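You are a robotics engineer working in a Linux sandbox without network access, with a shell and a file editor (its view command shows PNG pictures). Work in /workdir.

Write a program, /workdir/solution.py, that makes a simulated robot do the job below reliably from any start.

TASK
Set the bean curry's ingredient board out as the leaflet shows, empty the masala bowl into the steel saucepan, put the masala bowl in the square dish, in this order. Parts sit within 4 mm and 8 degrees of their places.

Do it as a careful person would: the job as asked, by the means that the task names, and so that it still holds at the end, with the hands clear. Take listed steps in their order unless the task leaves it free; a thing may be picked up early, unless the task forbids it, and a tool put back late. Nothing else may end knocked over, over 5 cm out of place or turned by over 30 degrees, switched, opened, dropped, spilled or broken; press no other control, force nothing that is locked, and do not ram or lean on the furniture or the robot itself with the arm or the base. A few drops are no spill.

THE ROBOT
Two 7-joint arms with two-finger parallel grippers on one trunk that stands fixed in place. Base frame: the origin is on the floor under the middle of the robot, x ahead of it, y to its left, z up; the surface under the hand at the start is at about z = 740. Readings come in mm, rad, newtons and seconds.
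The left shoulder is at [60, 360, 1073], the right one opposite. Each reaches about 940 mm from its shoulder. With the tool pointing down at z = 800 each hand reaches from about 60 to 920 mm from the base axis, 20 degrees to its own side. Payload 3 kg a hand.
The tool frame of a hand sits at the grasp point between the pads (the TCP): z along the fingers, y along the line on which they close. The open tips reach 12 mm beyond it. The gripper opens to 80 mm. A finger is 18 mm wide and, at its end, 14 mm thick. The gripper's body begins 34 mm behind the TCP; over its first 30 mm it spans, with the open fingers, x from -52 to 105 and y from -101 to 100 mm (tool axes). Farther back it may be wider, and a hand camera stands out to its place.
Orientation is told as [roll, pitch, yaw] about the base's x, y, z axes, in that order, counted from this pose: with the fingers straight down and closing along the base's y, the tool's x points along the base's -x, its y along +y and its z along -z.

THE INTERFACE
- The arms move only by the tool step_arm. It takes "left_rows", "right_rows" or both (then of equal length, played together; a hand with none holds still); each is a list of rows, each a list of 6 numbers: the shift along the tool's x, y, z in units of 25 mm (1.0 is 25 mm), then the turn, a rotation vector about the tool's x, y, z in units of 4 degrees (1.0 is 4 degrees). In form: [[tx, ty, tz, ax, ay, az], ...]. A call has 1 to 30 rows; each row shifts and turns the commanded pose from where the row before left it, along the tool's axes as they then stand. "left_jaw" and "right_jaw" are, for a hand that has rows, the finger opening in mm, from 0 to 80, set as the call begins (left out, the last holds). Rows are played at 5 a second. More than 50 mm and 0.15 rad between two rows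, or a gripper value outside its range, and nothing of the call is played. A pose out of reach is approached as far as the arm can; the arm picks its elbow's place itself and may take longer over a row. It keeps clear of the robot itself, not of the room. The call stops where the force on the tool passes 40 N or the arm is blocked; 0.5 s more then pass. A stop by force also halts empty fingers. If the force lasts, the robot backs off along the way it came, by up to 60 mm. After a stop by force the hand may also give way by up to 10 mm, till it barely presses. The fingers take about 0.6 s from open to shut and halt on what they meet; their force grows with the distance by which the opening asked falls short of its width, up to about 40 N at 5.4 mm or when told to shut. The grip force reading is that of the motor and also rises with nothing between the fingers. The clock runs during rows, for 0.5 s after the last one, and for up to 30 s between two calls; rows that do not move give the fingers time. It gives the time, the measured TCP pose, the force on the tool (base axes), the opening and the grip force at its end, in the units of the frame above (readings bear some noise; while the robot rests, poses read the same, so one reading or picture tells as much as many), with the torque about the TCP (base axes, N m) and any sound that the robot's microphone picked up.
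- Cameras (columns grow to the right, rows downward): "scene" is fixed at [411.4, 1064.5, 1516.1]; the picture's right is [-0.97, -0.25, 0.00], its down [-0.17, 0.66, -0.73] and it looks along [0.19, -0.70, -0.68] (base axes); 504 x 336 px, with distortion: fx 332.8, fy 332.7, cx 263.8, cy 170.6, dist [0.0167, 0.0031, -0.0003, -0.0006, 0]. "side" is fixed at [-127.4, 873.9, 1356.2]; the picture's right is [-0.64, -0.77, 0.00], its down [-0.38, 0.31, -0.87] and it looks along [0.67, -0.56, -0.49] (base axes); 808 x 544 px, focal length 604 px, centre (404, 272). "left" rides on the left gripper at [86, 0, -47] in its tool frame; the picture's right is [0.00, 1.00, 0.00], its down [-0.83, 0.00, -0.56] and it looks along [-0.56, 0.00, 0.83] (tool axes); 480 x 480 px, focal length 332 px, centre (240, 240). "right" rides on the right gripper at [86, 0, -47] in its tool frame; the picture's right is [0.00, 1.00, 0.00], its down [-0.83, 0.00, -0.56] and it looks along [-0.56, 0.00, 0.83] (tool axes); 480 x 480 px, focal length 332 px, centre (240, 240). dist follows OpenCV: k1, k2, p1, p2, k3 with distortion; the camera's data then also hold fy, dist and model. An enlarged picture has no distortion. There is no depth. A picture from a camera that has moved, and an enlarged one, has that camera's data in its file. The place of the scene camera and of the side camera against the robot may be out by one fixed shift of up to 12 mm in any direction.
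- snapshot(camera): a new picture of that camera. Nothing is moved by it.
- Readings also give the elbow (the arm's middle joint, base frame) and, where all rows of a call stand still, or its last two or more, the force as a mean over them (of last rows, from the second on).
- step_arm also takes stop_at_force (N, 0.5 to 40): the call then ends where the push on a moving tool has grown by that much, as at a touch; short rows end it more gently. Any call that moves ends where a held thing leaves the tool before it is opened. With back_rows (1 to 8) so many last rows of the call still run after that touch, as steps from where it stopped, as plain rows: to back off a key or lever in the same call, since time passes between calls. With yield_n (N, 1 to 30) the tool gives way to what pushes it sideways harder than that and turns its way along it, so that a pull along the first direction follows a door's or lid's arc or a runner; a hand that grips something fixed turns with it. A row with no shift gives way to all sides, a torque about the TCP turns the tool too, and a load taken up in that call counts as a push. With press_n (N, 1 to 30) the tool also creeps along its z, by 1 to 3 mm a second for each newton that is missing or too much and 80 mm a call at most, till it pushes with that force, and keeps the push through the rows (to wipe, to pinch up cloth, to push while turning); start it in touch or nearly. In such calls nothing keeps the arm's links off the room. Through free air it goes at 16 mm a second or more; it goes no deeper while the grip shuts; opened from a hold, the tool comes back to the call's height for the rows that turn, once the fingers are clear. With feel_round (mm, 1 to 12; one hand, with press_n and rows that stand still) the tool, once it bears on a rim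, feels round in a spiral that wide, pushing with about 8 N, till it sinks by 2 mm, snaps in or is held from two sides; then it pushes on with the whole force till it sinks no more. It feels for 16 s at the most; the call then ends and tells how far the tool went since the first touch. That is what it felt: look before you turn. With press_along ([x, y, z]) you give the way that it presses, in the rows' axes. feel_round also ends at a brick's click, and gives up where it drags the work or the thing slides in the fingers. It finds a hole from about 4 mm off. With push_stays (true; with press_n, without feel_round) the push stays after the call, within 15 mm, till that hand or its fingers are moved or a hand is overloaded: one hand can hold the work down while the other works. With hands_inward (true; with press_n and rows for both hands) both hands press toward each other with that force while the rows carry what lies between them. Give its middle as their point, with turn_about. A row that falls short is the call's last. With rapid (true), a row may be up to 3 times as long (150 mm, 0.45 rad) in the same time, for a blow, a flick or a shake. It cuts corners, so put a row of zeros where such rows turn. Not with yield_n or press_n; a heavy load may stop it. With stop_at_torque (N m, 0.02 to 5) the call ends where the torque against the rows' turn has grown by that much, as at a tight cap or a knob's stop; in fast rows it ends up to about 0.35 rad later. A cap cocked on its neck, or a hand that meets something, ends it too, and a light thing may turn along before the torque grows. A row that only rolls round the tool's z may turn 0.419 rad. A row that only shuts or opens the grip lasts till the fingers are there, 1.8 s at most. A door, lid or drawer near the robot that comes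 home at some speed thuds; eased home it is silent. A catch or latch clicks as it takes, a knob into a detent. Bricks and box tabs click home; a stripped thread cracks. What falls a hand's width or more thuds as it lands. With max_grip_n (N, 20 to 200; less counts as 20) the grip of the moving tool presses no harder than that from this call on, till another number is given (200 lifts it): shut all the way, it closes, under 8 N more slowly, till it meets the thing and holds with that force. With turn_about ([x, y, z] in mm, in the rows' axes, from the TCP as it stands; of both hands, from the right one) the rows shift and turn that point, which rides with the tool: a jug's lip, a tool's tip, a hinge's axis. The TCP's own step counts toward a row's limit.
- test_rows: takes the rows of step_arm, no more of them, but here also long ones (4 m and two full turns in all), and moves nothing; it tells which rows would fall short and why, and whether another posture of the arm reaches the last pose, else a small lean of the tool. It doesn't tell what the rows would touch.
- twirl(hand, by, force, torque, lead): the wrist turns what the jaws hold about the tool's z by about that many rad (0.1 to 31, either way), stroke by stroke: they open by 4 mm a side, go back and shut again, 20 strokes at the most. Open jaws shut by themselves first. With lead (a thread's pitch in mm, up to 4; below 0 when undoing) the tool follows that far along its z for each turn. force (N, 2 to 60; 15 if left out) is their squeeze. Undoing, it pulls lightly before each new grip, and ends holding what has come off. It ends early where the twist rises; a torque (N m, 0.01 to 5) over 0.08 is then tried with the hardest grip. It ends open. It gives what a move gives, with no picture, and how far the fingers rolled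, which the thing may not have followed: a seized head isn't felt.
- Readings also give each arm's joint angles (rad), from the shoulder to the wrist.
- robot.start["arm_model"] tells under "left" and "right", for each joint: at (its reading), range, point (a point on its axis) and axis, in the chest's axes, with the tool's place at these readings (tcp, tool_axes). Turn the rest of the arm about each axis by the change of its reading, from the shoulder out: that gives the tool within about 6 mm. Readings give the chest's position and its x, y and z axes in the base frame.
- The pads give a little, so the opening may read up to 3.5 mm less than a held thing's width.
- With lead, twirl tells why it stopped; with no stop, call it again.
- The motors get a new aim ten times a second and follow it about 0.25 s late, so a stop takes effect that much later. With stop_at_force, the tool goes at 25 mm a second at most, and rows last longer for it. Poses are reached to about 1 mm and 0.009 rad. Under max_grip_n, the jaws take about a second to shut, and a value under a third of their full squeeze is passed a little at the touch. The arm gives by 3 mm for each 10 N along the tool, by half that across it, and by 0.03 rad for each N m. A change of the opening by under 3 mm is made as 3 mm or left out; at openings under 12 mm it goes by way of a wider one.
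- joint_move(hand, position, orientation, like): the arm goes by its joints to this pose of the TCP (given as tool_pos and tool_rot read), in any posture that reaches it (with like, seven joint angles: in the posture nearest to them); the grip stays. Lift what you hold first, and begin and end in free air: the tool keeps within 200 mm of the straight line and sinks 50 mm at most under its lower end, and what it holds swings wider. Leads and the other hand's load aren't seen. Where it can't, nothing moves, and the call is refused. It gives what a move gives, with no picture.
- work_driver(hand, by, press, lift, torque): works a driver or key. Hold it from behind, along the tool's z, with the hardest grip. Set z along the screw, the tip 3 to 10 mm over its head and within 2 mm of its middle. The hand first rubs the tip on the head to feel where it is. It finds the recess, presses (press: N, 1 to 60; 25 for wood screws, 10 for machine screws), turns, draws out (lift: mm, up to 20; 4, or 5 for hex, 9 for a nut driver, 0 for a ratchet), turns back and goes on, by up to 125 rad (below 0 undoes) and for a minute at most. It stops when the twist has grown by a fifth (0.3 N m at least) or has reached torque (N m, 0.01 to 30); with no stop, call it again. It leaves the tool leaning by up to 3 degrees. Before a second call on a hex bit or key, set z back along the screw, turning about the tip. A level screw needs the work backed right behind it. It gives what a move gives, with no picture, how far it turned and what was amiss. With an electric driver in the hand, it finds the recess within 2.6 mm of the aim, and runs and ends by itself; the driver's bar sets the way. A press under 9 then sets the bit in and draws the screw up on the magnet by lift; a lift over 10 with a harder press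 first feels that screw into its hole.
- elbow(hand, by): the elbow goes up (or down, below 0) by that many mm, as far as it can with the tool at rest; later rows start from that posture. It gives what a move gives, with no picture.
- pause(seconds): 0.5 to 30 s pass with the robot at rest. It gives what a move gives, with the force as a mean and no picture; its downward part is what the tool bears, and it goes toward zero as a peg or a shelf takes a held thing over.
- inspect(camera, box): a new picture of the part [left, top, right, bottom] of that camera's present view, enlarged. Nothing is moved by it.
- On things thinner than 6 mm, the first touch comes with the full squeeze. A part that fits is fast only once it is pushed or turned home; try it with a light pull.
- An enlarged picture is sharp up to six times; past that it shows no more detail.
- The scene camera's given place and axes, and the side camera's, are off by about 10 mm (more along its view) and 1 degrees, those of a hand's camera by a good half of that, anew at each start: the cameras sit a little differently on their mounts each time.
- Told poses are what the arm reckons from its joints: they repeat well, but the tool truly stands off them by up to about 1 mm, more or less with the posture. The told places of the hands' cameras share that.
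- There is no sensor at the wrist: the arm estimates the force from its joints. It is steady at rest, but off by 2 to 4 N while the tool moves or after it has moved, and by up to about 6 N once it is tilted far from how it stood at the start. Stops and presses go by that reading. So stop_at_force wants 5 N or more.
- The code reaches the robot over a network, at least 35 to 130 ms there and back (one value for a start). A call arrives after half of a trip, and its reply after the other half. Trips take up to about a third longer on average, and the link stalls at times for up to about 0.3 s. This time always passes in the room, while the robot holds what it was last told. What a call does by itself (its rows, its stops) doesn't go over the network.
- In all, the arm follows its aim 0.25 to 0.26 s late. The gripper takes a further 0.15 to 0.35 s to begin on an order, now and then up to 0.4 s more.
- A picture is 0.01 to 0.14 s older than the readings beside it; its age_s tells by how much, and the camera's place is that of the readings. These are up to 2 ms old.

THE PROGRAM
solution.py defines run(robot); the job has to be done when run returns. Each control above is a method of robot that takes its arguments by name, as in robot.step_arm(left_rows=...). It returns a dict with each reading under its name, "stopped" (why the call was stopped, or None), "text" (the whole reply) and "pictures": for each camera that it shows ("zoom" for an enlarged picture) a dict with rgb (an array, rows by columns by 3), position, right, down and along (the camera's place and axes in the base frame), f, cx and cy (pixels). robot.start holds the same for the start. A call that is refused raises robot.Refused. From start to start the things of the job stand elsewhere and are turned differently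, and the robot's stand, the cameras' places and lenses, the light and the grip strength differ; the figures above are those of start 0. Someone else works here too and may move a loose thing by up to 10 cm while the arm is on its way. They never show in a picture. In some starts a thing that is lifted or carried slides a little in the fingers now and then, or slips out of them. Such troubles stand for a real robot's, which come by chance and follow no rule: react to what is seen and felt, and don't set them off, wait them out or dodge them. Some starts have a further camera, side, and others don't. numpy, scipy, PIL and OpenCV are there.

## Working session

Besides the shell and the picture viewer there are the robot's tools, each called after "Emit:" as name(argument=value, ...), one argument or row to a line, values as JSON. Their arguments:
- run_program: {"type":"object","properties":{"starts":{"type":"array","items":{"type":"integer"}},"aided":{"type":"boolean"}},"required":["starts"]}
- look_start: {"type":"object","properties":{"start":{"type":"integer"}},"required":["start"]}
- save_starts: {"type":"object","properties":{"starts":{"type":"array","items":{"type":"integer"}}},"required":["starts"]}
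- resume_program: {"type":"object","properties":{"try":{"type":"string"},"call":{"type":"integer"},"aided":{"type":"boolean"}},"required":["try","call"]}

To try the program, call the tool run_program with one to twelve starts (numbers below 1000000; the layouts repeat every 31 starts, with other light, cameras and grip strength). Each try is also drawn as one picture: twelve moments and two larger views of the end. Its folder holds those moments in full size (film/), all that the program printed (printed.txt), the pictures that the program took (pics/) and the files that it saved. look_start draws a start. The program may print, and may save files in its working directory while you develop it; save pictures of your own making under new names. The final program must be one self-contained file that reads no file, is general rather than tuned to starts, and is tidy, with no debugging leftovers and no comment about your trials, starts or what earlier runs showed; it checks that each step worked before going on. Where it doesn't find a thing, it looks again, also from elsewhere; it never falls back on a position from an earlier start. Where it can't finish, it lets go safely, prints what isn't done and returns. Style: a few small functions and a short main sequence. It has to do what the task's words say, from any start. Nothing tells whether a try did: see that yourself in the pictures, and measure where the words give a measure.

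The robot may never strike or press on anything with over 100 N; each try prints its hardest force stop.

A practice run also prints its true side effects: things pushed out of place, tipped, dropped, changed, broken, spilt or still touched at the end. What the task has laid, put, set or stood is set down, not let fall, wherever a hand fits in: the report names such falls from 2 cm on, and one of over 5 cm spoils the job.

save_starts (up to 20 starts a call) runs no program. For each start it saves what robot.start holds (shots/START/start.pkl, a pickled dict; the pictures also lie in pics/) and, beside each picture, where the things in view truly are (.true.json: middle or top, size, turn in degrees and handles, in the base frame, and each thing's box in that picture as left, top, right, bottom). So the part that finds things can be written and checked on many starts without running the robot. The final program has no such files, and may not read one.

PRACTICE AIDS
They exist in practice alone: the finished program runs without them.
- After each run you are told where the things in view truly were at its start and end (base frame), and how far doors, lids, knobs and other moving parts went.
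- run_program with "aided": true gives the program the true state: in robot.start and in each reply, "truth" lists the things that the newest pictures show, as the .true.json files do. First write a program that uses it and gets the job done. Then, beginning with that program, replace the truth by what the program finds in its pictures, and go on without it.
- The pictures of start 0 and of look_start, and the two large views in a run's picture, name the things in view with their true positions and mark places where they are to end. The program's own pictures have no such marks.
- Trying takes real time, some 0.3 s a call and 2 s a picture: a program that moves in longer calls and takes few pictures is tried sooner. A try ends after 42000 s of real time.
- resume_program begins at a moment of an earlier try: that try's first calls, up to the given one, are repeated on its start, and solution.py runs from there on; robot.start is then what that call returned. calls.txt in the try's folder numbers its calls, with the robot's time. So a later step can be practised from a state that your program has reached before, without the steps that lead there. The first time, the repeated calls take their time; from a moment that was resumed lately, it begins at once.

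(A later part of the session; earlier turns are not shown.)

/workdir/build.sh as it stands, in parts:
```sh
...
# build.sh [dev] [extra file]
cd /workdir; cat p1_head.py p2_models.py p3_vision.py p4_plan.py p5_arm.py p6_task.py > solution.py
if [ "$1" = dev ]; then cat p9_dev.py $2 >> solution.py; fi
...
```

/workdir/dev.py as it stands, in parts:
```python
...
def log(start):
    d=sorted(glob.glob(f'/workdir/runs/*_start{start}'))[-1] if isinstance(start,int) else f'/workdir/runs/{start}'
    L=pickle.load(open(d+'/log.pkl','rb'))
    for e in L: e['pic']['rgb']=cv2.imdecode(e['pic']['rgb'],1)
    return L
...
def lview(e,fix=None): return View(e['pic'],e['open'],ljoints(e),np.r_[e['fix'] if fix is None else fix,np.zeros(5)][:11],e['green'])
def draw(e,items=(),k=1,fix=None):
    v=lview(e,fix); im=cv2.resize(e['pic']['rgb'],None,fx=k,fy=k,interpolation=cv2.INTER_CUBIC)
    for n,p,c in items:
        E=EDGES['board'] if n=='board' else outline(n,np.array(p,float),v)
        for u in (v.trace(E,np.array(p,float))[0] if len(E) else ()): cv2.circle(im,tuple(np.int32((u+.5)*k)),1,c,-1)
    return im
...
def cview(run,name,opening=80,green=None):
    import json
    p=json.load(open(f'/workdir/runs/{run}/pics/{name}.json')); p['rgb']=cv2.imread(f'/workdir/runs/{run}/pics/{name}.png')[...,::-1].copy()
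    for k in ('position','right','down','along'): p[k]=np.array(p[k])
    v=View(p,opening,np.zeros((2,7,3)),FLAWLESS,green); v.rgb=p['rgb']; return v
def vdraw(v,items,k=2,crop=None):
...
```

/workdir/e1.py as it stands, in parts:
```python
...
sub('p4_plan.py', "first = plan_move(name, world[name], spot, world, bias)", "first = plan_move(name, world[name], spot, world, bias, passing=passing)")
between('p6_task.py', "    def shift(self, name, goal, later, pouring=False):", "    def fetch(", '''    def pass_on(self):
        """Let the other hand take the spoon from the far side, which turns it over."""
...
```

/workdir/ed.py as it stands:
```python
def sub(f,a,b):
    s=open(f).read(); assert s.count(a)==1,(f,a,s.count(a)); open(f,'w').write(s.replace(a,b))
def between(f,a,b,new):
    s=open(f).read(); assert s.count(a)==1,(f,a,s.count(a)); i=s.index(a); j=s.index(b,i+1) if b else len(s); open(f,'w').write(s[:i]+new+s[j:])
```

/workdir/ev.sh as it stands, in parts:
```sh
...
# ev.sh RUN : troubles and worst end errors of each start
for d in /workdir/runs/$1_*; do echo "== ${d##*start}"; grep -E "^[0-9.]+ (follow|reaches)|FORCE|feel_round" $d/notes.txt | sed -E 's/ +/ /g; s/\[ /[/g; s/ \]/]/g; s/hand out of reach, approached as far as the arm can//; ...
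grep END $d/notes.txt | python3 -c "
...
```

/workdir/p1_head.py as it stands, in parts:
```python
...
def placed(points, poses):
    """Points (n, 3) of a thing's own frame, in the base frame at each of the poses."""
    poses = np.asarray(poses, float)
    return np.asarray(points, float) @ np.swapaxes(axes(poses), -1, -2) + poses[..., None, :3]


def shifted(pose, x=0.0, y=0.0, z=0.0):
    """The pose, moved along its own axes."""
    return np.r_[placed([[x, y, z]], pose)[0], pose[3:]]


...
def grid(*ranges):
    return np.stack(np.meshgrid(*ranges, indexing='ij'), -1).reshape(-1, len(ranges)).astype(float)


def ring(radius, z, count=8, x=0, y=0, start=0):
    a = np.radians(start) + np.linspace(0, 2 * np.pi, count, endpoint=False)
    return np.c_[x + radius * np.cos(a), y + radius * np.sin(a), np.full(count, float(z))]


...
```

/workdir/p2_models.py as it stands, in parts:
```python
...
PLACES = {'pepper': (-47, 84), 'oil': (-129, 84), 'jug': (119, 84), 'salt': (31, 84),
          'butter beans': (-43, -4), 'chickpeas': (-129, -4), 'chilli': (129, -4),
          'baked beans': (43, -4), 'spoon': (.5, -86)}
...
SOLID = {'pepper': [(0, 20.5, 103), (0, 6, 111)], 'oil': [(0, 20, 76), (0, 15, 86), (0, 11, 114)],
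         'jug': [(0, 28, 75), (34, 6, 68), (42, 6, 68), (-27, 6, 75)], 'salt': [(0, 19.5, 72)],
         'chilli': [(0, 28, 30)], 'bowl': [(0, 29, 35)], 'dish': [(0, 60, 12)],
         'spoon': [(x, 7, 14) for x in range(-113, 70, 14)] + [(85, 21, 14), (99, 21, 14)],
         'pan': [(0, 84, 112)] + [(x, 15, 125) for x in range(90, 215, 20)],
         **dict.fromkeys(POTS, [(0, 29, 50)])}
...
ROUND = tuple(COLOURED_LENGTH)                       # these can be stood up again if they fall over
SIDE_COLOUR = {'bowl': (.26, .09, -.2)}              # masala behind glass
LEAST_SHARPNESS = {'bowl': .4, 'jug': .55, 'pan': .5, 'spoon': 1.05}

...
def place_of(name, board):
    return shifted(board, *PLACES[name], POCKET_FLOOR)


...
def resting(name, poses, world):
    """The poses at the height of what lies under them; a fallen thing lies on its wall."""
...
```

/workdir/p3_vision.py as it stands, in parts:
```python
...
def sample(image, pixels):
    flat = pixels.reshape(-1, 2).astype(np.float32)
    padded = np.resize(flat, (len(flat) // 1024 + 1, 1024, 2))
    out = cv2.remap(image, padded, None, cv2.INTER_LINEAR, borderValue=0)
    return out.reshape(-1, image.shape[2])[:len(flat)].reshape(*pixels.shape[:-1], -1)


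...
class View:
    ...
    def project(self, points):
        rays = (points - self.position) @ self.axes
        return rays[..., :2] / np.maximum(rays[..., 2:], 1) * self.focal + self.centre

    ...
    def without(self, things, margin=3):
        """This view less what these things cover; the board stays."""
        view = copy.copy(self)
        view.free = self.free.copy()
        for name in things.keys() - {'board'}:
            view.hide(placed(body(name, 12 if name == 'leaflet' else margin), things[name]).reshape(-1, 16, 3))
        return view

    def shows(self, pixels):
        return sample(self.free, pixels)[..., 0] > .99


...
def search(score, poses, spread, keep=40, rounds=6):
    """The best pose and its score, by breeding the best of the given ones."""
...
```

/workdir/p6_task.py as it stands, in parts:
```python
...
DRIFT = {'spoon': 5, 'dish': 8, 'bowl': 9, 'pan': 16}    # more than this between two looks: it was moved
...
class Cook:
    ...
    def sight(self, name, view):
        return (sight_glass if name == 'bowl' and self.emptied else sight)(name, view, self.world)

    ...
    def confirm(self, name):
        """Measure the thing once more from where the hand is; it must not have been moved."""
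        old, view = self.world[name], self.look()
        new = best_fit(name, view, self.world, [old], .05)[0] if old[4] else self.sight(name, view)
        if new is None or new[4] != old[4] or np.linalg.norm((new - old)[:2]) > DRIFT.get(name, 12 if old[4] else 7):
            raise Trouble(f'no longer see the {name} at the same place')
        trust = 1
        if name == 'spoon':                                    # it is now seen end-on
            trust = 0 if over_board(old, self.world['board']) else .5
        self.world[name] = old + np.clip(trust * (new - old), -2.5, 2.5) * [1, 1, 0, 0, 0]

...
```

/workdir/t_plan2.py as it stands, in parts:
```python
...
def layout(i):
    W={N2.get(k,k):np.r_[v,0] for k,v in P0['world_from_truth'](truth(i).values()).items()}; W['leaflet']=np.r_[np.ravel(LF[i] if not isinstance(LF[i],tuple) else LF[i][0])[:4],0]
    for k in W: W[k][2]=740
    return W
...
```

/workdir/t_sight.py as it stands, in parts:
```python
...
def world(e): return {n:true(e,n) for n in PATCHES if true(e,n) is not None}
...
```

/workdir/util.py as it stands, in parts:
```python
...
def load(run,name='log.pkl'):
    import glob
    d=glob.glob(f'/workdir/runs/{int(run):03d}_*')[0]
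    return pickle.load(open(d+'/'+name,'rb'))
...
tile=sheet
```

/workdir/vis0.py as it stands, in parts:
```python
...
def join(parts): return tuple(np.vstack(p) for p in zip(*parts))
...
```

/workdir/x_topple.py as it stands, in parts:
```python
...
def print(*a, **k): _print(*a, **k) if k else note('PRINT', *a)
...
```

Emit:
run_program(
  starts=[96,97,98,99],
  aided=true,
)

```text
start 96: the program ran to its end; ended at 1861 s after 1154 calls; force stops 0; side effects: none; picture: runs/033_start96/film.png
truly, at the start (base frame, mm): ingredient board middle [536.0, 10.0, 749.0], turned -90.0 degrees; curry spoon middle [519.0, 229.0, 747.0], turned 0.0 degrees; oil cruet middle [718.0, 131.0, 797.0], turned 172.0 degrees; pepper grinder middle [643.0, 486.0, 795.0], turned 51.0 degrees; salt cellar middle [706.0, 252.0, 776.0], turned 48.0 degrees; tomato jug middle [743.0, -43.0, 778.0], turned -97.0 degrees; chickpea pot middle [607.0, 408.0, 765.0], turned 170.0 degrees; butter bean pot middle [402.0, 350.0, 765.0], turned -113.0 degrees; baked bean pot middle [585.0, 320.0, 765.0], turned 82.0 degrees; chilli dish middle [421.0, 494.0, 755.0], turned -68.0 degrees; masala bowl middle [352.0, -86.0, 757.0], turned 0.0 degrees; steel saucepan middle [793.0, -273.0, 787.0], turned -99.0 degrees; saucer top [428.0, -314.0, 744.0], turned -167.0 degrees
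truly, at the end (base frame, mm): ingredient board middle [536.0, 10.0, 749.0], turned -90.0 degrees; curry spoon middle [519.0, 229.0, 747.0], turned 0.0 degrees; oil cruet middle [620.0, 139.0, 808.0], turned -134.0 degrees; pepper grinder middle [592.0, 96.0, 777.0], turned -146.0 degrees; salt cellar middle [619.0, -21.0, 787.0], turned -161.0 degrees; tomato jug middle [620.0, -121.0, 789.0], turned -90.0 degrees; chickpea pot middle [532.0, 138.0, 776.0], turned 60.0 degrees; butter bean pot middle [532.0, 52.0, 776.0], turned -98.0 degrees; baked bean pot middle [532.0, -33.0, 776.0], turned 28.0 degrees; chilli dish middle [424.0, 486.0, 766.0], turned -23.0 degrees; masala bowl middle [430.0, -493.0, 757.0], turned -53.0 degrees; steel saucepan middle [793.0, -273.0, 787.0], turned -99.0 degrees; saucer top [428.0, -314.0, 744.0], turned -167.0 degrees; square dish middle [428.0, -314.0, 746.0], turned -167.0 degrees

start 97: the program ran to its end; ended at 2585 s after 1504 calls; force stops 0; side effects: cb pepper on the floor; spilled 5 ml or g; something was spilt; picture: runs/033_start97/film.png
truly, at the start (base frame, mm): ingredient board middle [586.0, 110.0, 749.0], turned -90.0 degrees; curry spoon middle [553.0, 357.0, 747.0], turned -4.0 degrees; oil cruet middle [521.0, 499.0, 797.0], turned 118.0 degrees; pepper grinder middle [422.0, 229.0, 795.0], turned -34.0 degrees; salt cellar middle [724.0, 351.0, 776.0], turned 91.0 degrees; tomato jug middle [776.0, 81.0, 778.0], turned 7.0 degrees; chickpea pot middle [693.0, 564.0, 765.0], turned 85.0 degrees; butter bean pot middle [577.0, 604.0, 765.0], turned 40.0 degrees; baked bean pot middle [818.0, 485.0, 765.0], turned -48.0 degrees; chilli dish middle [442.0, 507.0, 755.0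], turned -85.0 degrees; masala bowl middle [418.0, 111.0, 757.0], turned -176.0 degrees; steel saucepan middle [761.0, -285.0, 795.0], turned -33.0 degrees; saucer top [465.0, -246.0, 744.0], turned 31.0 degrees; cork mat middle [654.0, -249.0, 744.0], turned -80.0 degrees; square dish middle [465.0, -246.0, 746.0], turned 31.0 degrees; leaflet middle [943.0, 137.0, 873.0], turned -87.0 degrees
truly, at the end (base frame, mm): ingredient board middle [586.0, 110.0, 749.0], turned -90.0 degrees; curry spoon middle [553.0, 357.0, 747.0], turned -4.0 degrees; oil cruet middle [669.0, 239.0, 808.0], turned -96.0 degrees; pepper grinder middle [702.0, 347.0, 20.0], turned -66.0 degrees; salt cellar middle [670.0, 79.0, 787.0], turned 113.0 degrees; tomato jug middle [669.0, -19.0, 789.0], turned -90.0 degrees; chickpea pot middle [581.0, 240.0, 776.0], turned 86.0 degrees; butter bean pot middle [583.0, 153.0, 776.0], turned -1.0 degrees; baked bean pot middle [582.0, 66.0, 776.0], turned -98.0 degrees; chilli dish middle [438.0, 501.0, 766.0], turned -81.0 degrees; masala bowl middle [559.0, -380.0, 757.0], turned -99.0 degrees; steel saucepan middle [761.0, -285.0, 795.0], turned -33.0 degrees; saucer top [465.0, -246.0, 744.0], turned 31.0 degrees

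start 98: the program ran to its end; ended at 2069 s after 1199 calls; force stops 0; side effects: cb spice was dropped, not set down; picture: runs/033_start98/film.png
truly, at the start (base frame, mm): ingredient board middle [667.0, 63.0, 749.0], turned -89.0 degrees; curry spoon middle [565.0, 289.0, 747.0], turned 3.0 degrees; oil cruet middle [736.0, 531.0, 797.0], turned -10.0 degrees; pepper grinder middle [878.0, 203.0, 795.0], turned 172.0 degrees; salt cellar middle [631.0, 372.0, 776.0], turned 117.0 degrees; tomato jug middle [853.0, 52.0, 778.0], turned 103.0 degrees; chickpea pot middle [748.0, 303.0, 765.0], turned -68.0 degrees; butter bean pot middle [539.0, 374.0, 765.0], turned -61.0 degrees; baked bean pot middle [869.0, 439.0, 765.0], turned -140.0 degrees; chilli dish middle [621.0, 490.0, 755.0], turned 151.0 degrees; masala bowl middle [508.0, -213.0, 757.0], turned -45.0 degrees; steel saucepan middle [778.0, -366.0, 795.0], turned -83.0 degrees; saucer top [549.0, -363.0, 744.0], turned -92.0 degrees; cork mat middle [720.0, -279.0, 744.0], turned -98.0 degrees; square dish middle [549.0, -363.0, 746.0], turned -92.0 degrees
truly, at the end (base frame, mm): ingredient board middle [668.0, 63.0, 749.0], turned -89.0 degrees; curry spoon middle [565.0, 289.0, 747.0], turned 3.0 degrees; oil cruet middle [749.0, 193.0, 808.0], turned 161.0 degrees; pepper grinder middle [827.0, 196.0, 767.0], turned -83.0 degrees; salt cellar middle [753.0, 32.0, 787.0], turned 117.0 degrees; tomato jug middle [754.0, -66.0, 789.0], turned -87.0 degrees; chickpea pot middle [662.0, 193.0, 776.0], turned -34.0 degrees; butter bean pot middle [663.0, 106.0, 776.0], turned -72.0 degrees; baked bean pot middle [665.0, 20.0, 776.0], turned 162.0 degrees; chilli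 dish middle [621.0, 477.0, 766.0], turned -177.0 degrees; masala bowl middle [812.0, -325.0, 781.0], turned -125.0 degrees; steel saucepan middle [779.0, -367.0, 795.0], turned -83.0 degrees; saucer top [548.0, -367.0, 744.0], turned -93.0 degrees

start 99: the program ran to its end; ended at 1377 s after 823 calls; force stops 0; side effects: cb spice was dropped, not set down; picture: runs/033_start99/film.png
truly, at the start (base frame, mm): ingredient board middle [594.0, 151.0, 749.0], turned -90.0 degrees; curry spoon middle [534.0, 405.0, 747.0], turned -3.0 degrees; oil cruet middle [802.0, 53.0, 797.0], turned -63.0 degrees; pepper grinder middle [530.0, 588.0, 795.0], turned 99.0 degrees; salt cellar middle [803.0, 592.0, 776.0], turned 177.0 degrees; tomato jug middle [816.0, 294.0, 778.0], turned 61.0 degrees; chickpea pot middle [566.0, 671.0, 765.0], turned 138.0 degrees; butter bean pot middle [509.0, 509.0, 765.0], turned -79.0 degrees; baked bean pot middle [769.0, 410.0, 765.0], turned 48.0 degrees; chilli dish middle [665.0, 507.0, 755.0], turned -89.0 degrees; masala bowl middle [516.0, -92.0, 757.0], turned 152.0 degrees; steel saucepan middle [736.0, -250.0, 790.0], turned -8.0 degrees; saucer top [483.0, -224.0, 744.0], turned -116.0 degrees; cork mat middle [659.0, -146.0, 744.0], turned -84.0 degrees; square dish middle [483.0, -224.0, 746.0], turned -116.0 degrees
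truly, at the end (base frame, mm): ingredient board middle [594.0, 151.0, 749.0], turned -90.0 degrees; curry spoon middle [534.0, 404.0, 747.0], turned -3.0 degrees; oil cruet middle [677.0, 280.0, 808.0], turned -156.0 degrees; pepper grinder middle [678.0, 197.0, 806.0], turned 122.0 degrees; salt cellar middle [678.0, 119.0, 787.0], turned -22.0 degrees; tomato jug middle [678.0, 20.0, 789.0], turned -90.0 degrees; chickpea pot middle [589.0, 279.0, 776.0], turned 8.0 degrees; butter bean pot middle [590.0, 194.0, 776.0], turned -6.0 degrees; baked bean pot middle [590.0, 107.0, 776.0], turned -162.0 degrees; chilli dish middle [591.0, 22.0, 766.0], turned -97.0 degrees; masala bowl middle [682.0, -285.0, 768.0], turned 91.0 degrees; steel saucepan middle [737.0, -250.0, 790.0], turned -8.0 degrees; saucer top [483.0, -224.0, 744.0], turned -116.0 degrees
```

```bash
cd /workdir && cat > tp.sh <<'E'
#!/bin/bash
# tp.sh RUN : short story of each tipped thing
for d in /workdir/runs/$1_*; do echo "== ${d##*start}"; python3 - $d/notes.txt <<'P'
import sys,re
on=False
for l in open(sys.argv[1]):
    w=l.split()
    if len(w)<2: continue
    k=w[1]
    if k=='TIPPED': on=True; t0=float(w[0]); out=[f"{w[0]} {' '.join(w[2:])}:"]; first=True; name=w[2]
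    elif not on: continue
    elif k=='sight' and w[3]==name:
        m=re.search(r'T \[([^\]]*)\]',l); T=[float(x) for x in m.group(1).split()] if m else None
        p=re.search(r'\[([^\]]*)\] T',l); p=[float(x) for x in p.group(1).split()] if p else None
        if first: out.append(f"T{T[2]:.0f}/{T[4]:.0f}"); first=False
        out.append('-' if p is None else 'L' if p[4] else 'U')
    elif k=='pick' and 'TROUBLE' not in l: out.append('pick')
    elif k=='PRINT': out.append('<'+re.sub(r'Trouble: |the |there is ','',' '.join(w[2:]))[:24]+'>')
    elif k in('SET','GAVE'): print(' '.join(out),k,round(float(w[0])-t0)); on=False
P
done
E
chmod +x tp.sh; ./tp.sh 033
```

```text
== 96
160.0 pepper: T760/91 L pick L L L pick U U pick U SET 114
302.7 oil: T760/90 L pick L pick U U pick U SET 117
447.2 jug: T763/87 L L <hand does not hold jug> L L pick L pick U U pick U SET 149
623.0 salt: T759/91 L L pick L pick U U pick U SET 106
757.2 butter beans: T765/0 U U U pick <could not get butter bea> U U pick U SET 107
889.1 chickpeas: T765/0 U U U pick U SET 39
957.0 chilli: T766/82 - - - <could not find chilli> - - L - - L <could not find chilli> - - - <could not find chilli> - - - <could not find chilli> GAVE 562
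1546.6 baked beans: T765/0 U U U pick U SET 45
1631.4 bowl: T766/80 L <no longer see bowl at sa> L pick U U <no longer see bowl at sa> U U <no longer see bowl at sa> U U pick <right arm did not get th> GAVE 221
== 97
166.5 pepper: T20/91 - L - L L - <could not find pepper> L - - L L - <could not find pepper> L - - L - - <could not find pepper> - L L L - - <could not find pepper> GAVE 740
937.8 oil: T760/90 L pick U U pick U SET 99
1073.6 jug: T786/88 L L pick U U pick U SET 97
1267.2 butter beans: T765/0 U U U pick U SET 45
1341.7 chickpeas: T765/0 U U U pick U SET 47
1416.2 chilli: T766/82 - L - - - - <could not find chilli> - - - <could not find chilli> - - - - - - <could not find chilli> - - - <could not find chilli> GAVE 620
2072.1 baked beans: T765/0 U U U pick U SET 43
2155.9 bowl: T766/80 L <no longer see bowl at sa> L <no longer see bowl at sa> L pick - - - L L <no way to bring bowl to > L L - L - L <could not find bowl> GAVE 426
== 98
166.9 pepper: T769/106 L L <no longer see pepper at > L L <no longer see pepper at > L <no longer see pepper at > L <no longer see pepper at > GAVE 87
285.6 oil: T760/90 L pick U U pick <left arm did not get the> U U pick <left arm did not get the> U U pick <left arm did not get the> U U pick U SET 244
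609.6 jug: T766/87 L L pick L pick U U pick U SET 144
791.0 salt: T759/91 L pick L pick U U pick U SET 110
932.4 butter beans: T765/0 U U U pick U SET 56
1012.4 chickpeas: T773/25 U U pick U <did not get chickpeas to> U U pick U U pick U SET 100
1142.2 chilli: T766/82 - - - - - - <could not find chilli> - - - - - - <could not find chilli> - - - - - - <could not find chilli> - - - L - L <could not find chilli> GAVE 704
1881.6 baked beans: T765/0 U U U pick U SET 44
1969.9 bowl: T766/80 L pick U U pick SET 88
== 99
164.8 pepper: T760/91 L L pick U U U pick U SET 94
294.2 oil: T776/95 - - - L pick L <no longer see oil at sam> L pick L pick L <hand does not hold oil> L L pick U U pick U SET 349
673.8 jug: T761/87 L L pick U U U pick U SET 93
795.9 salt: T759/91 L L pick U U pick U SET 81
901.8 butter beans: T765/0 U U U pick U SET 41
969.0 chickpeas: T765/0 U U U pick U SET 41
1035.6 chilli: T755/0 U U U <no longer see chilli at > U U U pick U SET 60
1124.7 baked beans: T765/0 U U U pick U SET 46
1212.5 bowl: T766/80 L L <hand does not hold bowl> L L pick U U pick SET 154
```

```bash
cd /workdir; for s in 96 97 98 99; do grep -E "^[0-9.]+ (follow|reaches|play)" runs/033_start$s/notes.txt | sed -E 's/ +/ /g; s/\[ /[/g; s/ \]/]/g; s/hand out of reach, approached as far as the arm can//; s/; the commanded pose is now the measured one//' | cut -c1-250 | head -8; echo; done; python3 - <<'E'
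from dev import *
L=log('033_start96'); last=None
for i,e in enumerate(L):
    p=e['truth'].get('pepper')
    if p is not None and (last is None or np.linalg.norm((p-last)[:3])>4) and e['t']>250: print(i,e['t'],e['tag'],e['load'],p)
    last=p if p is not None else last
E
```

```text
1833.9 play FORCE [2.7 -0.5 -1.2] {} stopped in row 2 (right hand): the arm was blocked (forearm on something outside)
1833.9 follow [811.7 -219.7 955. 126.6 105.] [811.5 -219.1 960. 126.6 105.6] stopped in row 2 (right hand): the arm was blocked (forearm on something outside) []

976.2 reaches left [512.7 441.7 807. -99.9 30.1] [519.1 457.3 864.7 79.8 -60.2] [-2. 18. -4. 141. -69. 30. -43.]

358.1 play FORCE [-5.4 3. 39.7] {} None
358.1 follow [748.9 192. 872.1 -9.7 0.1] [753.1 192.3 896.6 -9.7 -1.1] out of reach []
359.1 follow [753.1 192.3 916.6 -9.7 -1.1] [750.6 193.7 896.2 -9.6 0.] out of reach []
407.7 play FORCE [-7. 0.9 34.1] {} None
407.7 follow [748.9 191. 873.5 -119.4 10.] [750.4 188.6 894.6 -119.4 10.5] out of reach []
408.8 follow [750.4 188.6 914.6 -119.4 10.5] [749.6 190.6 894.8 -119.4 9.8] out of reach []
460.9 play FORCE [-4. 1.7 35.7] {} None
460.9 follow [749.1 191. 873.4 -109.4 0.1] [753.4 188.9 896.7 -109.5 0.5] out of reach []

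554.0 follow [476.6 759.1 807.5 90.7 30.2] [476.1 759.4 807.3 90.6 30.1] stopped in row 3 (left hand): the held thing left the tool []

30 260.2 look pepper [ 621.   57.  887. -159.    1.]
31 263.0 look pepper [ 620.   56.  829. -159.    1.]
32 273.5 look_at None [ 619.   57.  806. -160.    0.]
47 451.1 look_at None [ 570.   87.  777. -122.   89.]
81 833.7 look_at None [ 582.  102.  777. -138.   89.]
92 918.4 look chickpeas [ 592.   96.  777. -145.   88.]
```

```bash
cd /workdir && python3 - <<'E'
from dev import *
L=log('033_start96')
for i in range(32,48): e=L[i]; print(i,e['t'],e['tag'],e['load'],e['pose'].round(),e['truth']['pepper'][:3],e['truth']['jug'][[0,1,2,4]])
ims=[L[i]['pic']['rgb'] for i in (44,46,47)]
M=log('033_start98'); k=[i for i,e in enumerate(M) if 340<e['t']<360]; print(k)
ims+=[M[k[-1]]['pic']['rgb']]
k=[i for i,e in enumerate(M) if 167<e['t']<200]; ims+=[draw(M[i],[('pepper',M[i+1]['world']['pepper'],(255,0,255))]) for i in k[1:3]]
tile(ims,3,'a')
E
```

```text
32 273.5 look_at None [652.  87. 934.  45.  34.] [619.  57. 806.] [744.34 -32.08 778.     0.  ]
33 281.1 look_at None [ 706.   88.  922. -105.   34.] [619.  57. 806.] [744.34 -32.08 778.     0.  ]
34 285.3 look None [ 717.  130.  910. -140.    0.] [619.  57. 806.] [744.34 -32.08 778.     0.  ]
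35 305.8 look_at None [ 716.  126.  923. -135.   34.] [619.  57. 806.] [744.34 -32.08 778.     0.  ]
36 316.2 look None [ 711.  126.  832. -141.    0.] [619.  57. 806.] [744.34 -32.08 778.     0.  ]
37 342.6 look_at None [761. 415. 913.  90.  34.] [619.  57. 806.] [744.34 -32.08 778.     0.  ]
38 356.8 look None [762. 439. 833. -89. -31.] [619.  57. 806.] [744.34 -32.08 778.     0.  ]
39 381.6 look_at None [720. 464. 922.  90.  34.] [619.  57. 806.] [744.34 -32.08 778.     0.  ]
40 392.9 look None [ 719.  419.  910. -150.   -0.] [619.  57. 806.] [744.34 -32.08 778.     0.  ]
41 407.2 look oil [ 621.  138.  933. -150.    0.] [619.  57. 806.] [744.34 -32.08 778.     0.  ]
42 409.8 look oil [ 620.  138.  873. -150.    0.] [619.  57. 806.] [744.34 -32.08 778.     0.  ]
43 419.5 look_at None [ 582.  116.  934. -150.   34.] [619.  57. 806.] [744.34 -32.08 778.     0.  ]
44 424.1 look_at None [ 704.  -56.  922. -150.   34.] [619.  57. 806.] [744.34 -32.08 778.     0.  ]
45 424.1 look_at None [ 704.  -56.  922. -150.   34.] [619.  57. 806.] [744.34 -32.08 778.     0.  ]
46 430.7 look None [744. -33. 872. -56. -20.] [619.  57. 806.] [744.34 -32.08 778.     0.  ]
47 451.1 look_at None [ 622.  -20.  923. -105.   34.] [570.  87. 777.] [775.09  73.36 763.    87.  ]
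[37, 38]
```

View /workdir/v/a.png

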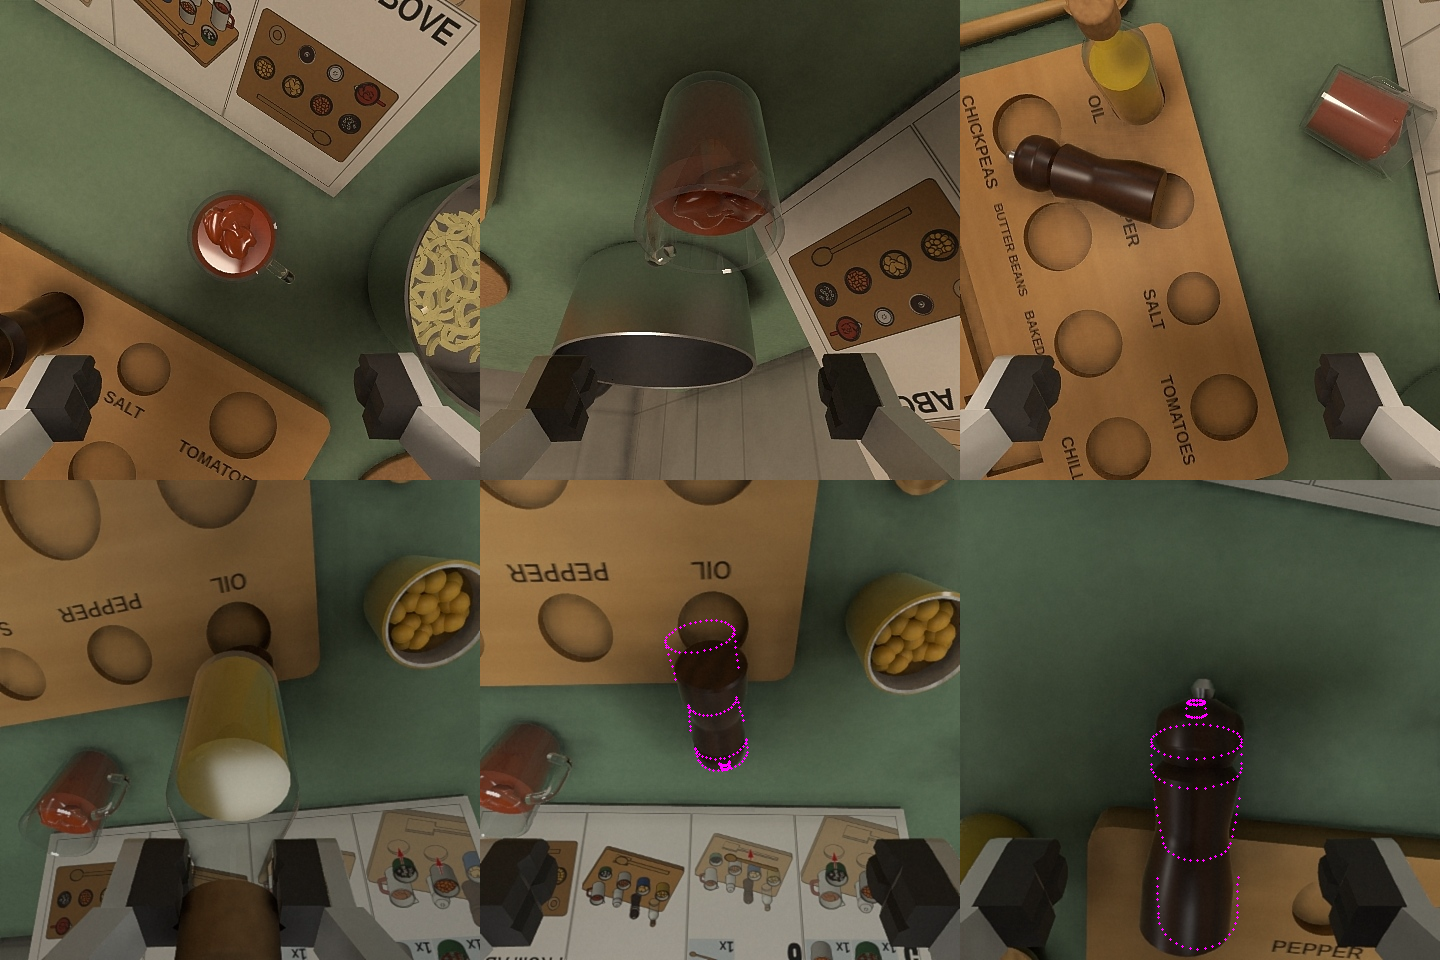

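```bash
cd /workdir && cat > t1.py <<'E'
from dev import *
ims=[]
for s,t0 in ((96,957),(97,1416),(98,1142)):
    L=log(f'033_start{s}'); n=0
    for i,e in enumerate(L):
        if e['t']>t0 and e['tag']=='look_at' and n<4:
            v=lview(e); v.rgb=e['pic']['rgb']; T=e['truth']['chilli']; n+=1
            ims.append(vdraw(v,[],2,T[:3])); c=np.int32(v.project(T[:3]+[0,0,25])); print(s,i,T,np.median(v.tint[c[1]-8:c[1]+8,c[0]-8:c[0]+8].reshape(-1,3),0))
tile(ims,4,'a')
E
python3 t1.py
```

```text
96 96 [424. 486. 766. -23.  82.] [-0.18 -0.17 -0.25]
96 97 [424. 486. 766. -23.  82.] [-0.19 -0.18 -0.28]
96 98 [424. 486. 766. -23.  82.] [-0.22 -0.22 -0.41]
96 115 [424. 486. 766. -23.  82.] [-0.15 -0.14 -0.15]
97 160 [438. 501. 766. -81.  82.] [-0.25 -0.25 -0.32]
97 161 [438. 501. 766. -81.  82.] [-0.26 -0.24 -0.44]
97 162 [438. 501. 766. -81.  82.] [nan nan nan]
97 171 [438. 501. 766. -81.  82.] [nan nan nan]
98 103 [ 621.  477.  766. -177.   82.] [-0.05 -0.06  0.02]
98 104 [ 621.  477.  766. -177.   82.] [-0.09 -0.1  -0.09]
98 105 [ 621.  477.  766. -177.   82.] [-0.07 -0.06 -0.08]
98 114 [ 621.  477.  766. -177.   82.] [nan nan nan]
numpy/_core/fromnumeric.py:3860: RuntimeWarning: Mean of empty slice.
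  return _methods._mean(a, axis=axis, dtype=dtype,
numpy/_core/_methods.py:136: RuntimeWarning: invalid value encountered in divide
  ret = um.true_divide(
```

View /workdir/v/a.png

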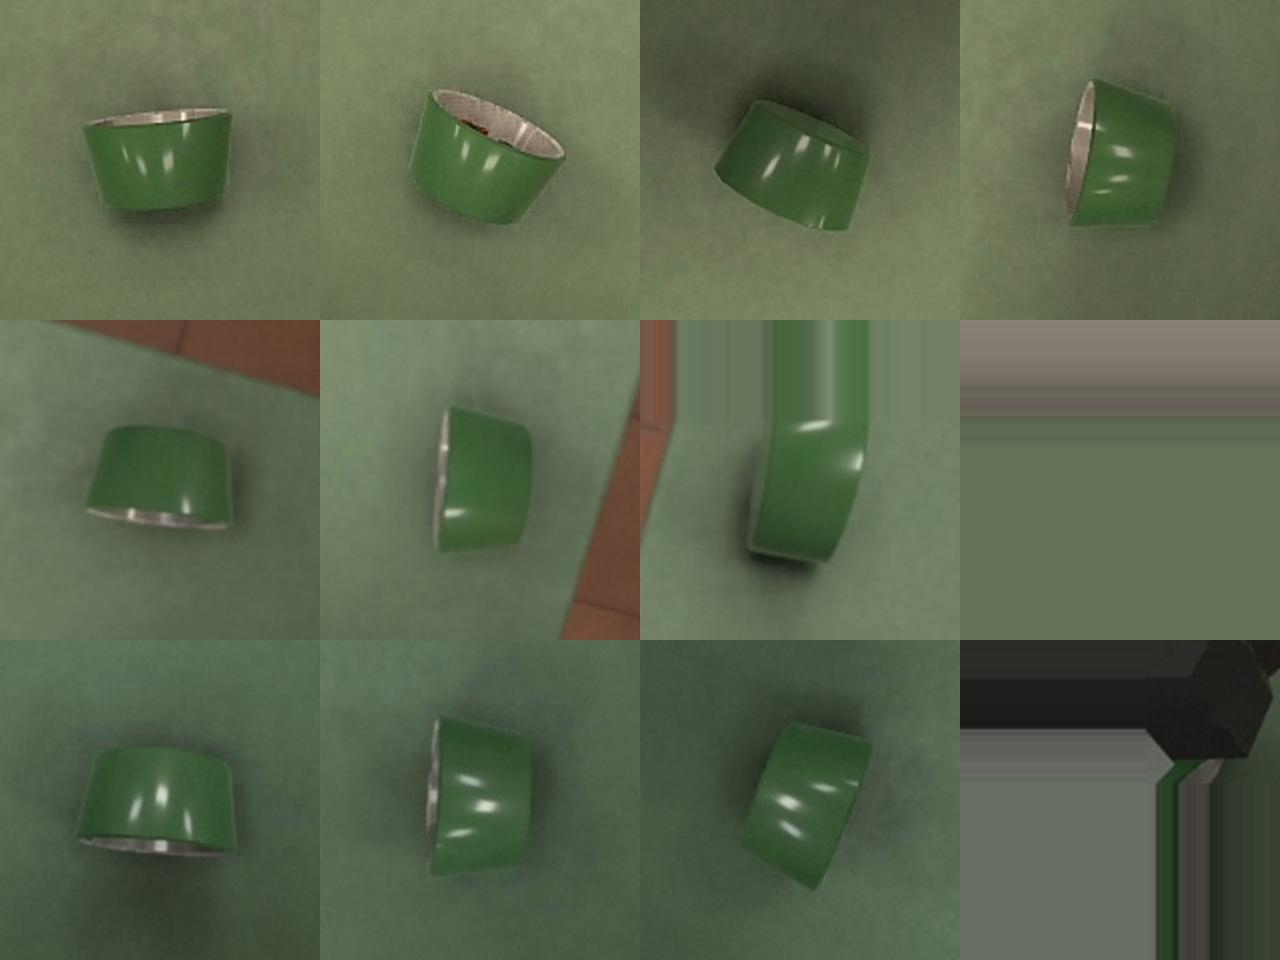

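```bash
cd /workdir && python3 - <<'E'
from ed import *
sub('p2_models.py', "SIDE_COLOUR = {'bowl': (.26, .09, -.2)}              # masala behind glass\n", "SIDE_COLOUR = {'bowl': (.26, .09, -.2), 'chilli': (-.17, -.17, -.22)}\n")
sub('p6_task.py', "DRIFT.get(name, 12 if old[4] else 7)", "(20 if old[4] else DRIFT.get(name, 7))")
E
cat > t_lie5.py <<'E'
from dev import *
import sys,re
ims=[]
for d in sorted(glob.glob(f'runs/{sys.argv[1]}_*')):
    L=log(d.split('/')[1]); out={}
    for l in open(d+'/notes.txt'):
        m=re.match(r'\S+ sight (\d+) ([a-z ]+?) (\[|None)',l)
        if not m or m[2] not in sys.argv[2].split(','): continue
        e=L[int(m[1])]; n=m[2]; T=e['truth'][n]; v=lview(e); v.rgb=e['pic']['rgb']
        if e['tag']!='look_at' or T[4]<60 or not (abs(v.project(T[:3])-240)<190).all() or len(out.get(n,[]))>=8: continue
        p=sight(n,v,e['world']); r='-'
        if p is not None: r=('L' if p[4] else 'U')+f"{np.linalg.norm((shifted(p,z=SOLID[n][0][2]/2)[:3]-T[:3])[:2]):.0f}@{p[3]%360:.0f}"
        out.setdefault(n,[]).append(r); ims.append(cv2.resize(vdraw(v,[(n,p,(255,0,255))],2,T[:3]),(200,200),interpolation=cv2.INTER_AREA))
    print(d[-3:],out)
tile(ims[:32],8,'a')
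E
python3 t_lie5.py 033 chilli,bowl
```

```text
t96 {'chilli': ['L2@260', 'L2@258', 'L1@260', 'L2@260', 'L1@261', 'L1@260', 'L2@261', 'L2@261'], 'bowl': ['L7@195', 'L2@105']}
t97 {'chilli': ['L2@10', 'L1@9'], 'bowl': ['U22@0', 'L14@263', 'L2@169', '-', '-', '-']}
t98 {'chilli': ['L3@282', 'L2@280', 'L1@280', 'L3@277', 'L3@281', 'L1@279', 'L3@279', 'L4@279'], 'bowl': ['L1@141']}
t99 {'bowl': ['L9@261', 'L19@264']}
```

View /workdir/v/a.png

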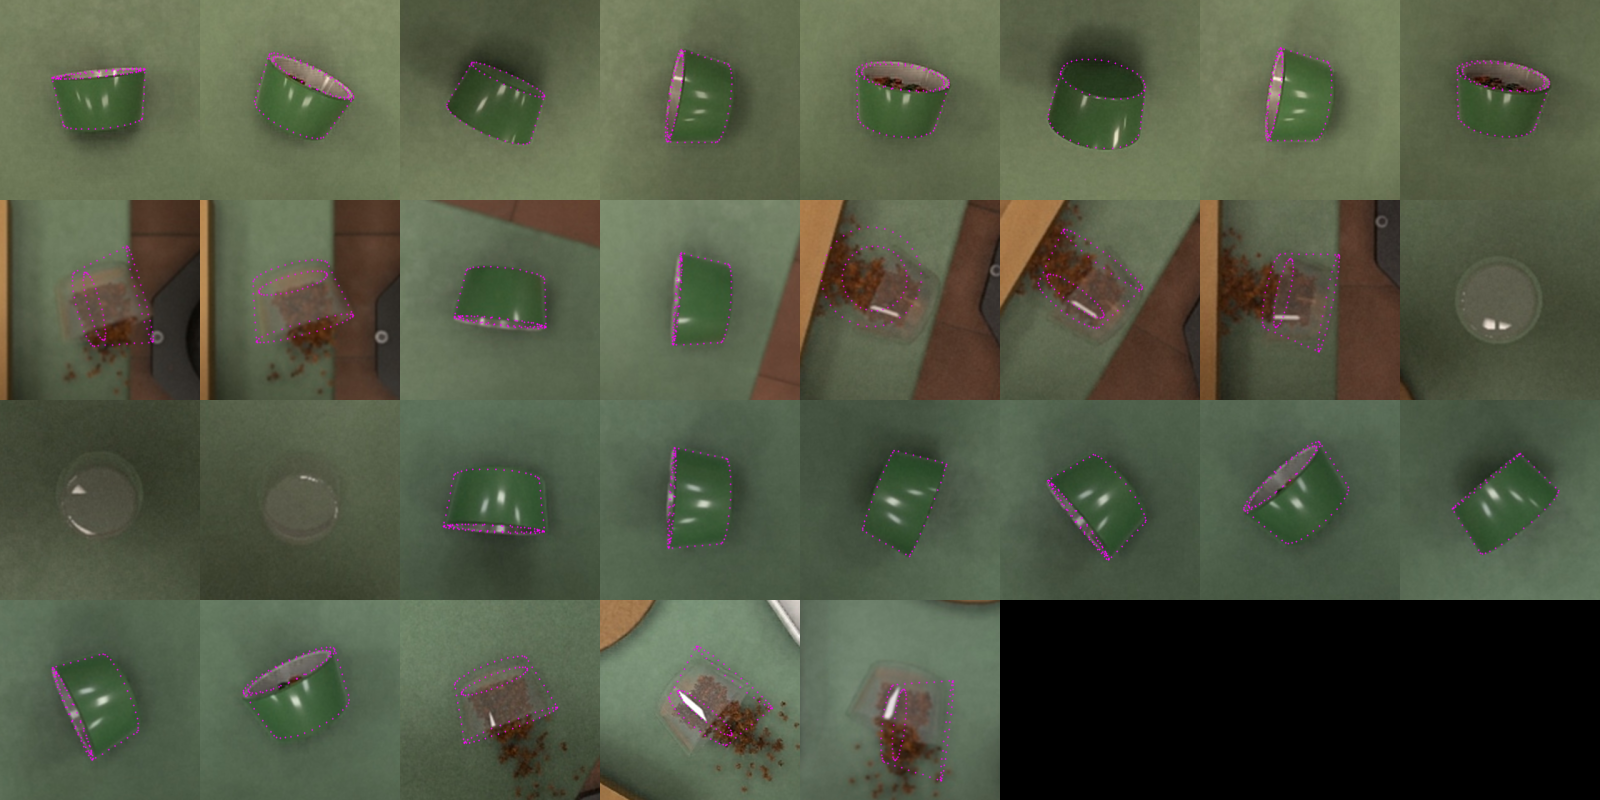

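```bash
cd /workdir && cat > t_bowl.py <<'E'
from dev import *
import re
CASES=[]
for d in sorted(glob.glob('runs/033_*')):
    L=log(d.split('/')[1])
    for l in open(d+'/notes.txt'):
        m=re.match(r'\S+ sight (\d+) bowl (\[|None)',l)
        if not m: continue
        e=L[int(m[1])]; T=e['truth']['bowl']; v=lview(e); v.rgb=e['pic']['rgb']
        if e['tag']=='look_at' and 60<T[4]<100 and (abs(v.project(T[:3])-240)<190).all(): CASES.append((v,e['world'],T[:3]))
from t_plan2 import layout
W=layout(196%31)
for n in PLACES: W[n]=place_of(n,W['board'])
for nm in ('456_right','460_right','465_right','507_right','511_right'): CASES.append((cview('031_start196',nm),W,np.array([537,-69,766.])))
pickle.dump(CASES,open('bowl_cases.pkl','wb'))
E
python3 t_bowl.py; cat > t1.py <<'E'
from dev import *
C=pickle.load(open('bowl_cases.pkl','rb')); ims=[]
for v,W,T in C:
    b=np.uint8(np.clip(128+cv2.GaussianBlur(v.tint[...,1],(0,0),.8)*900,0,255)); v.rgb=np.dstack([b]*3)
    ims.append(cv2.resize(vdraw(v,[],2,T),(220,220),interpolation=cv2.INTER_AREA))
tile(ims,6,'a')
E
python3 t1.py
```

```text
(no output)
```

View /workdir/v/a.png

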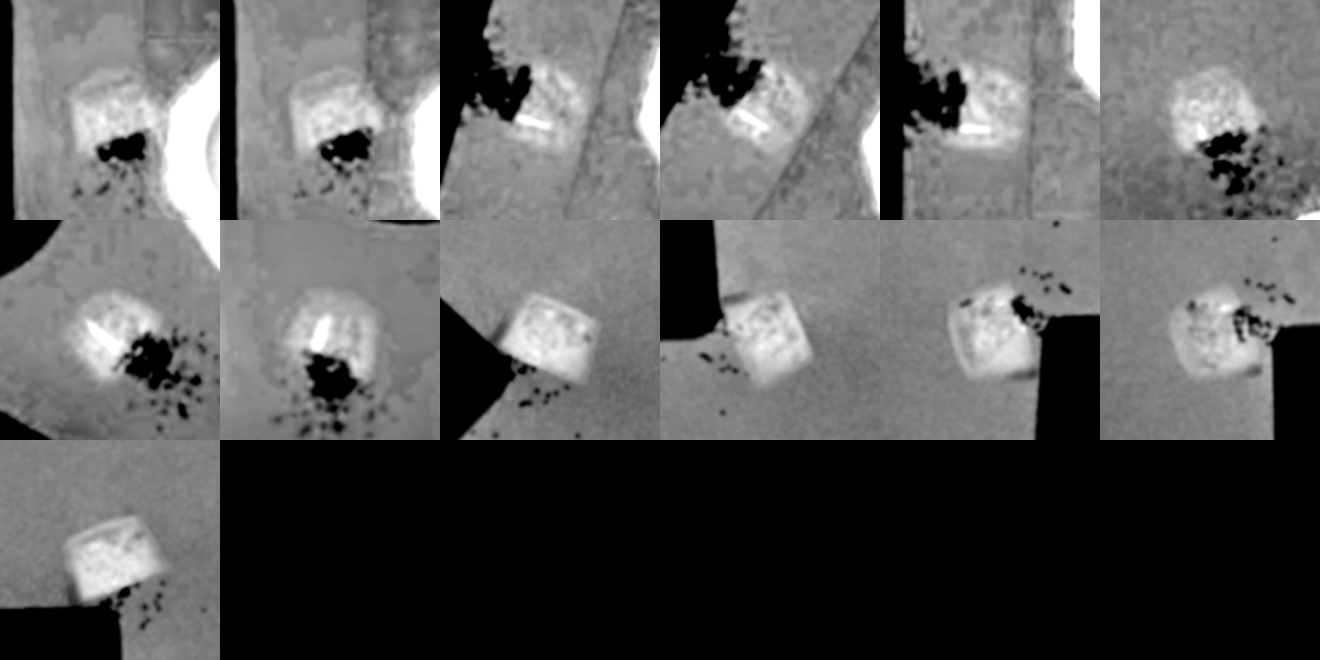

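```bash
cd /workdir && cat > t1.py <<'E'
from dev import *
import time
def fallen_glass(view, world):
    view = view.without(without(world, 'bowl'))
    wall = np.vstack([ring(20 + z / 6, z, 12)[3:10] for z in (3, 10, 18, 26, 33)])
    around = np.vstack([grid([0], [-31, 31], [0, 10]), grid([0], [-34, 34], [22, 33]), grid([-10, 10], [-20, -7, 7, 20], [-9])])
    mouth = grid([27], [-10, 0, 10], [36, 42])
    def blue(points, poses, least):
        pixels = view.project(placed(points, poses))
        return (np.clip(sample(view.tint, pixels)[..., 1], least, .08) * view.shows(pixels)).mean(1)
    def score(poses):
        return blue(wall, poses, 0) - blue(around, poses, 0) - blue(mouth, poses, -.2) * K
    steps = range(-96, 97, 6)
    poses = resting('bowl', world['bowl'] * [1, 1, 1, 0, 0] + grid(steps, steps, [0], range(0, 360, 20), [90]), world)
    return search(score, poses, np.array([3, 3, 0, 8, 0]))
C=pickle.load(open('bowl_cases.pkl','rb')); ims=[]
for K in (0,.1,.05):
  ims=[]; out=[]
  for v,W,T in C:
    t=time.time(); p,s=fallen_glass(v,W); out.append(f"{np.linalg.norm((shifted(p,z=17)[:3]-T)[:2]):.0f}@{p[3]%360:.0f}/{s*1000:.0f}")
    ims.append(cv2.resize(vdraw(v,[('bowl',p,(255,0,255))],2,T),(220,220),interpolation=cv2.INTER_AREA))
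  print(K,*out,round(time.time()-t,1))
tile(ims,7,'a')
import re
for run in ('025_start136','025_start137','025_start138','026_start150','033_start96','033_start98','033_start99'):
    L=log(run); out=[]
    for l in open(f'runs/{run}/notes.txt'):
        m=re.match(r'\S+ sight (\d+) bowl (\[|None)',l)
        if m and L[int(m[1])]['truth'].get('bowl',np.zeros(5))[4]<20: e=L[int(m[1])]; out.append(round(fallen_glass(lview(e),e['world'])[1]*1000))
    print(run,out)
E
python3 t1.py
```

```text
0 68@125/53 66@138/52 74@198/57 83@227/54 78@184/53 93@118/67 2@343/51 3@354/44 107@187/65 106@132/67 0@116/49 107@172/55 109@180/59 0.1
0.1 4@103/51 3@100/52 3@6/61 5@360/61 6@3/62 96@101/59 5@180/60 8@166/55 107@187/57 108@125/60 4@107/54 109@168/48 7@117/52 0.1
0.05 68@126/49 66@137/48 5@1/53 5@360/53 7@358/55 96@101/63 5@181/51 8@166/46 107@187/61 108@126/64 4@107/51 109@168/52 109@181/55 0.1
025_start136 [64, 68]
025_start137 [53, 70]
025_start138 [31, 61]
026_start150 [59, 36]
033_start96 [52, 58, 55, 55, 65, 54, 63, 68]
033_start98 [61, 65, 53, 56]
033_start99 [51, 62, 54, 60]
```

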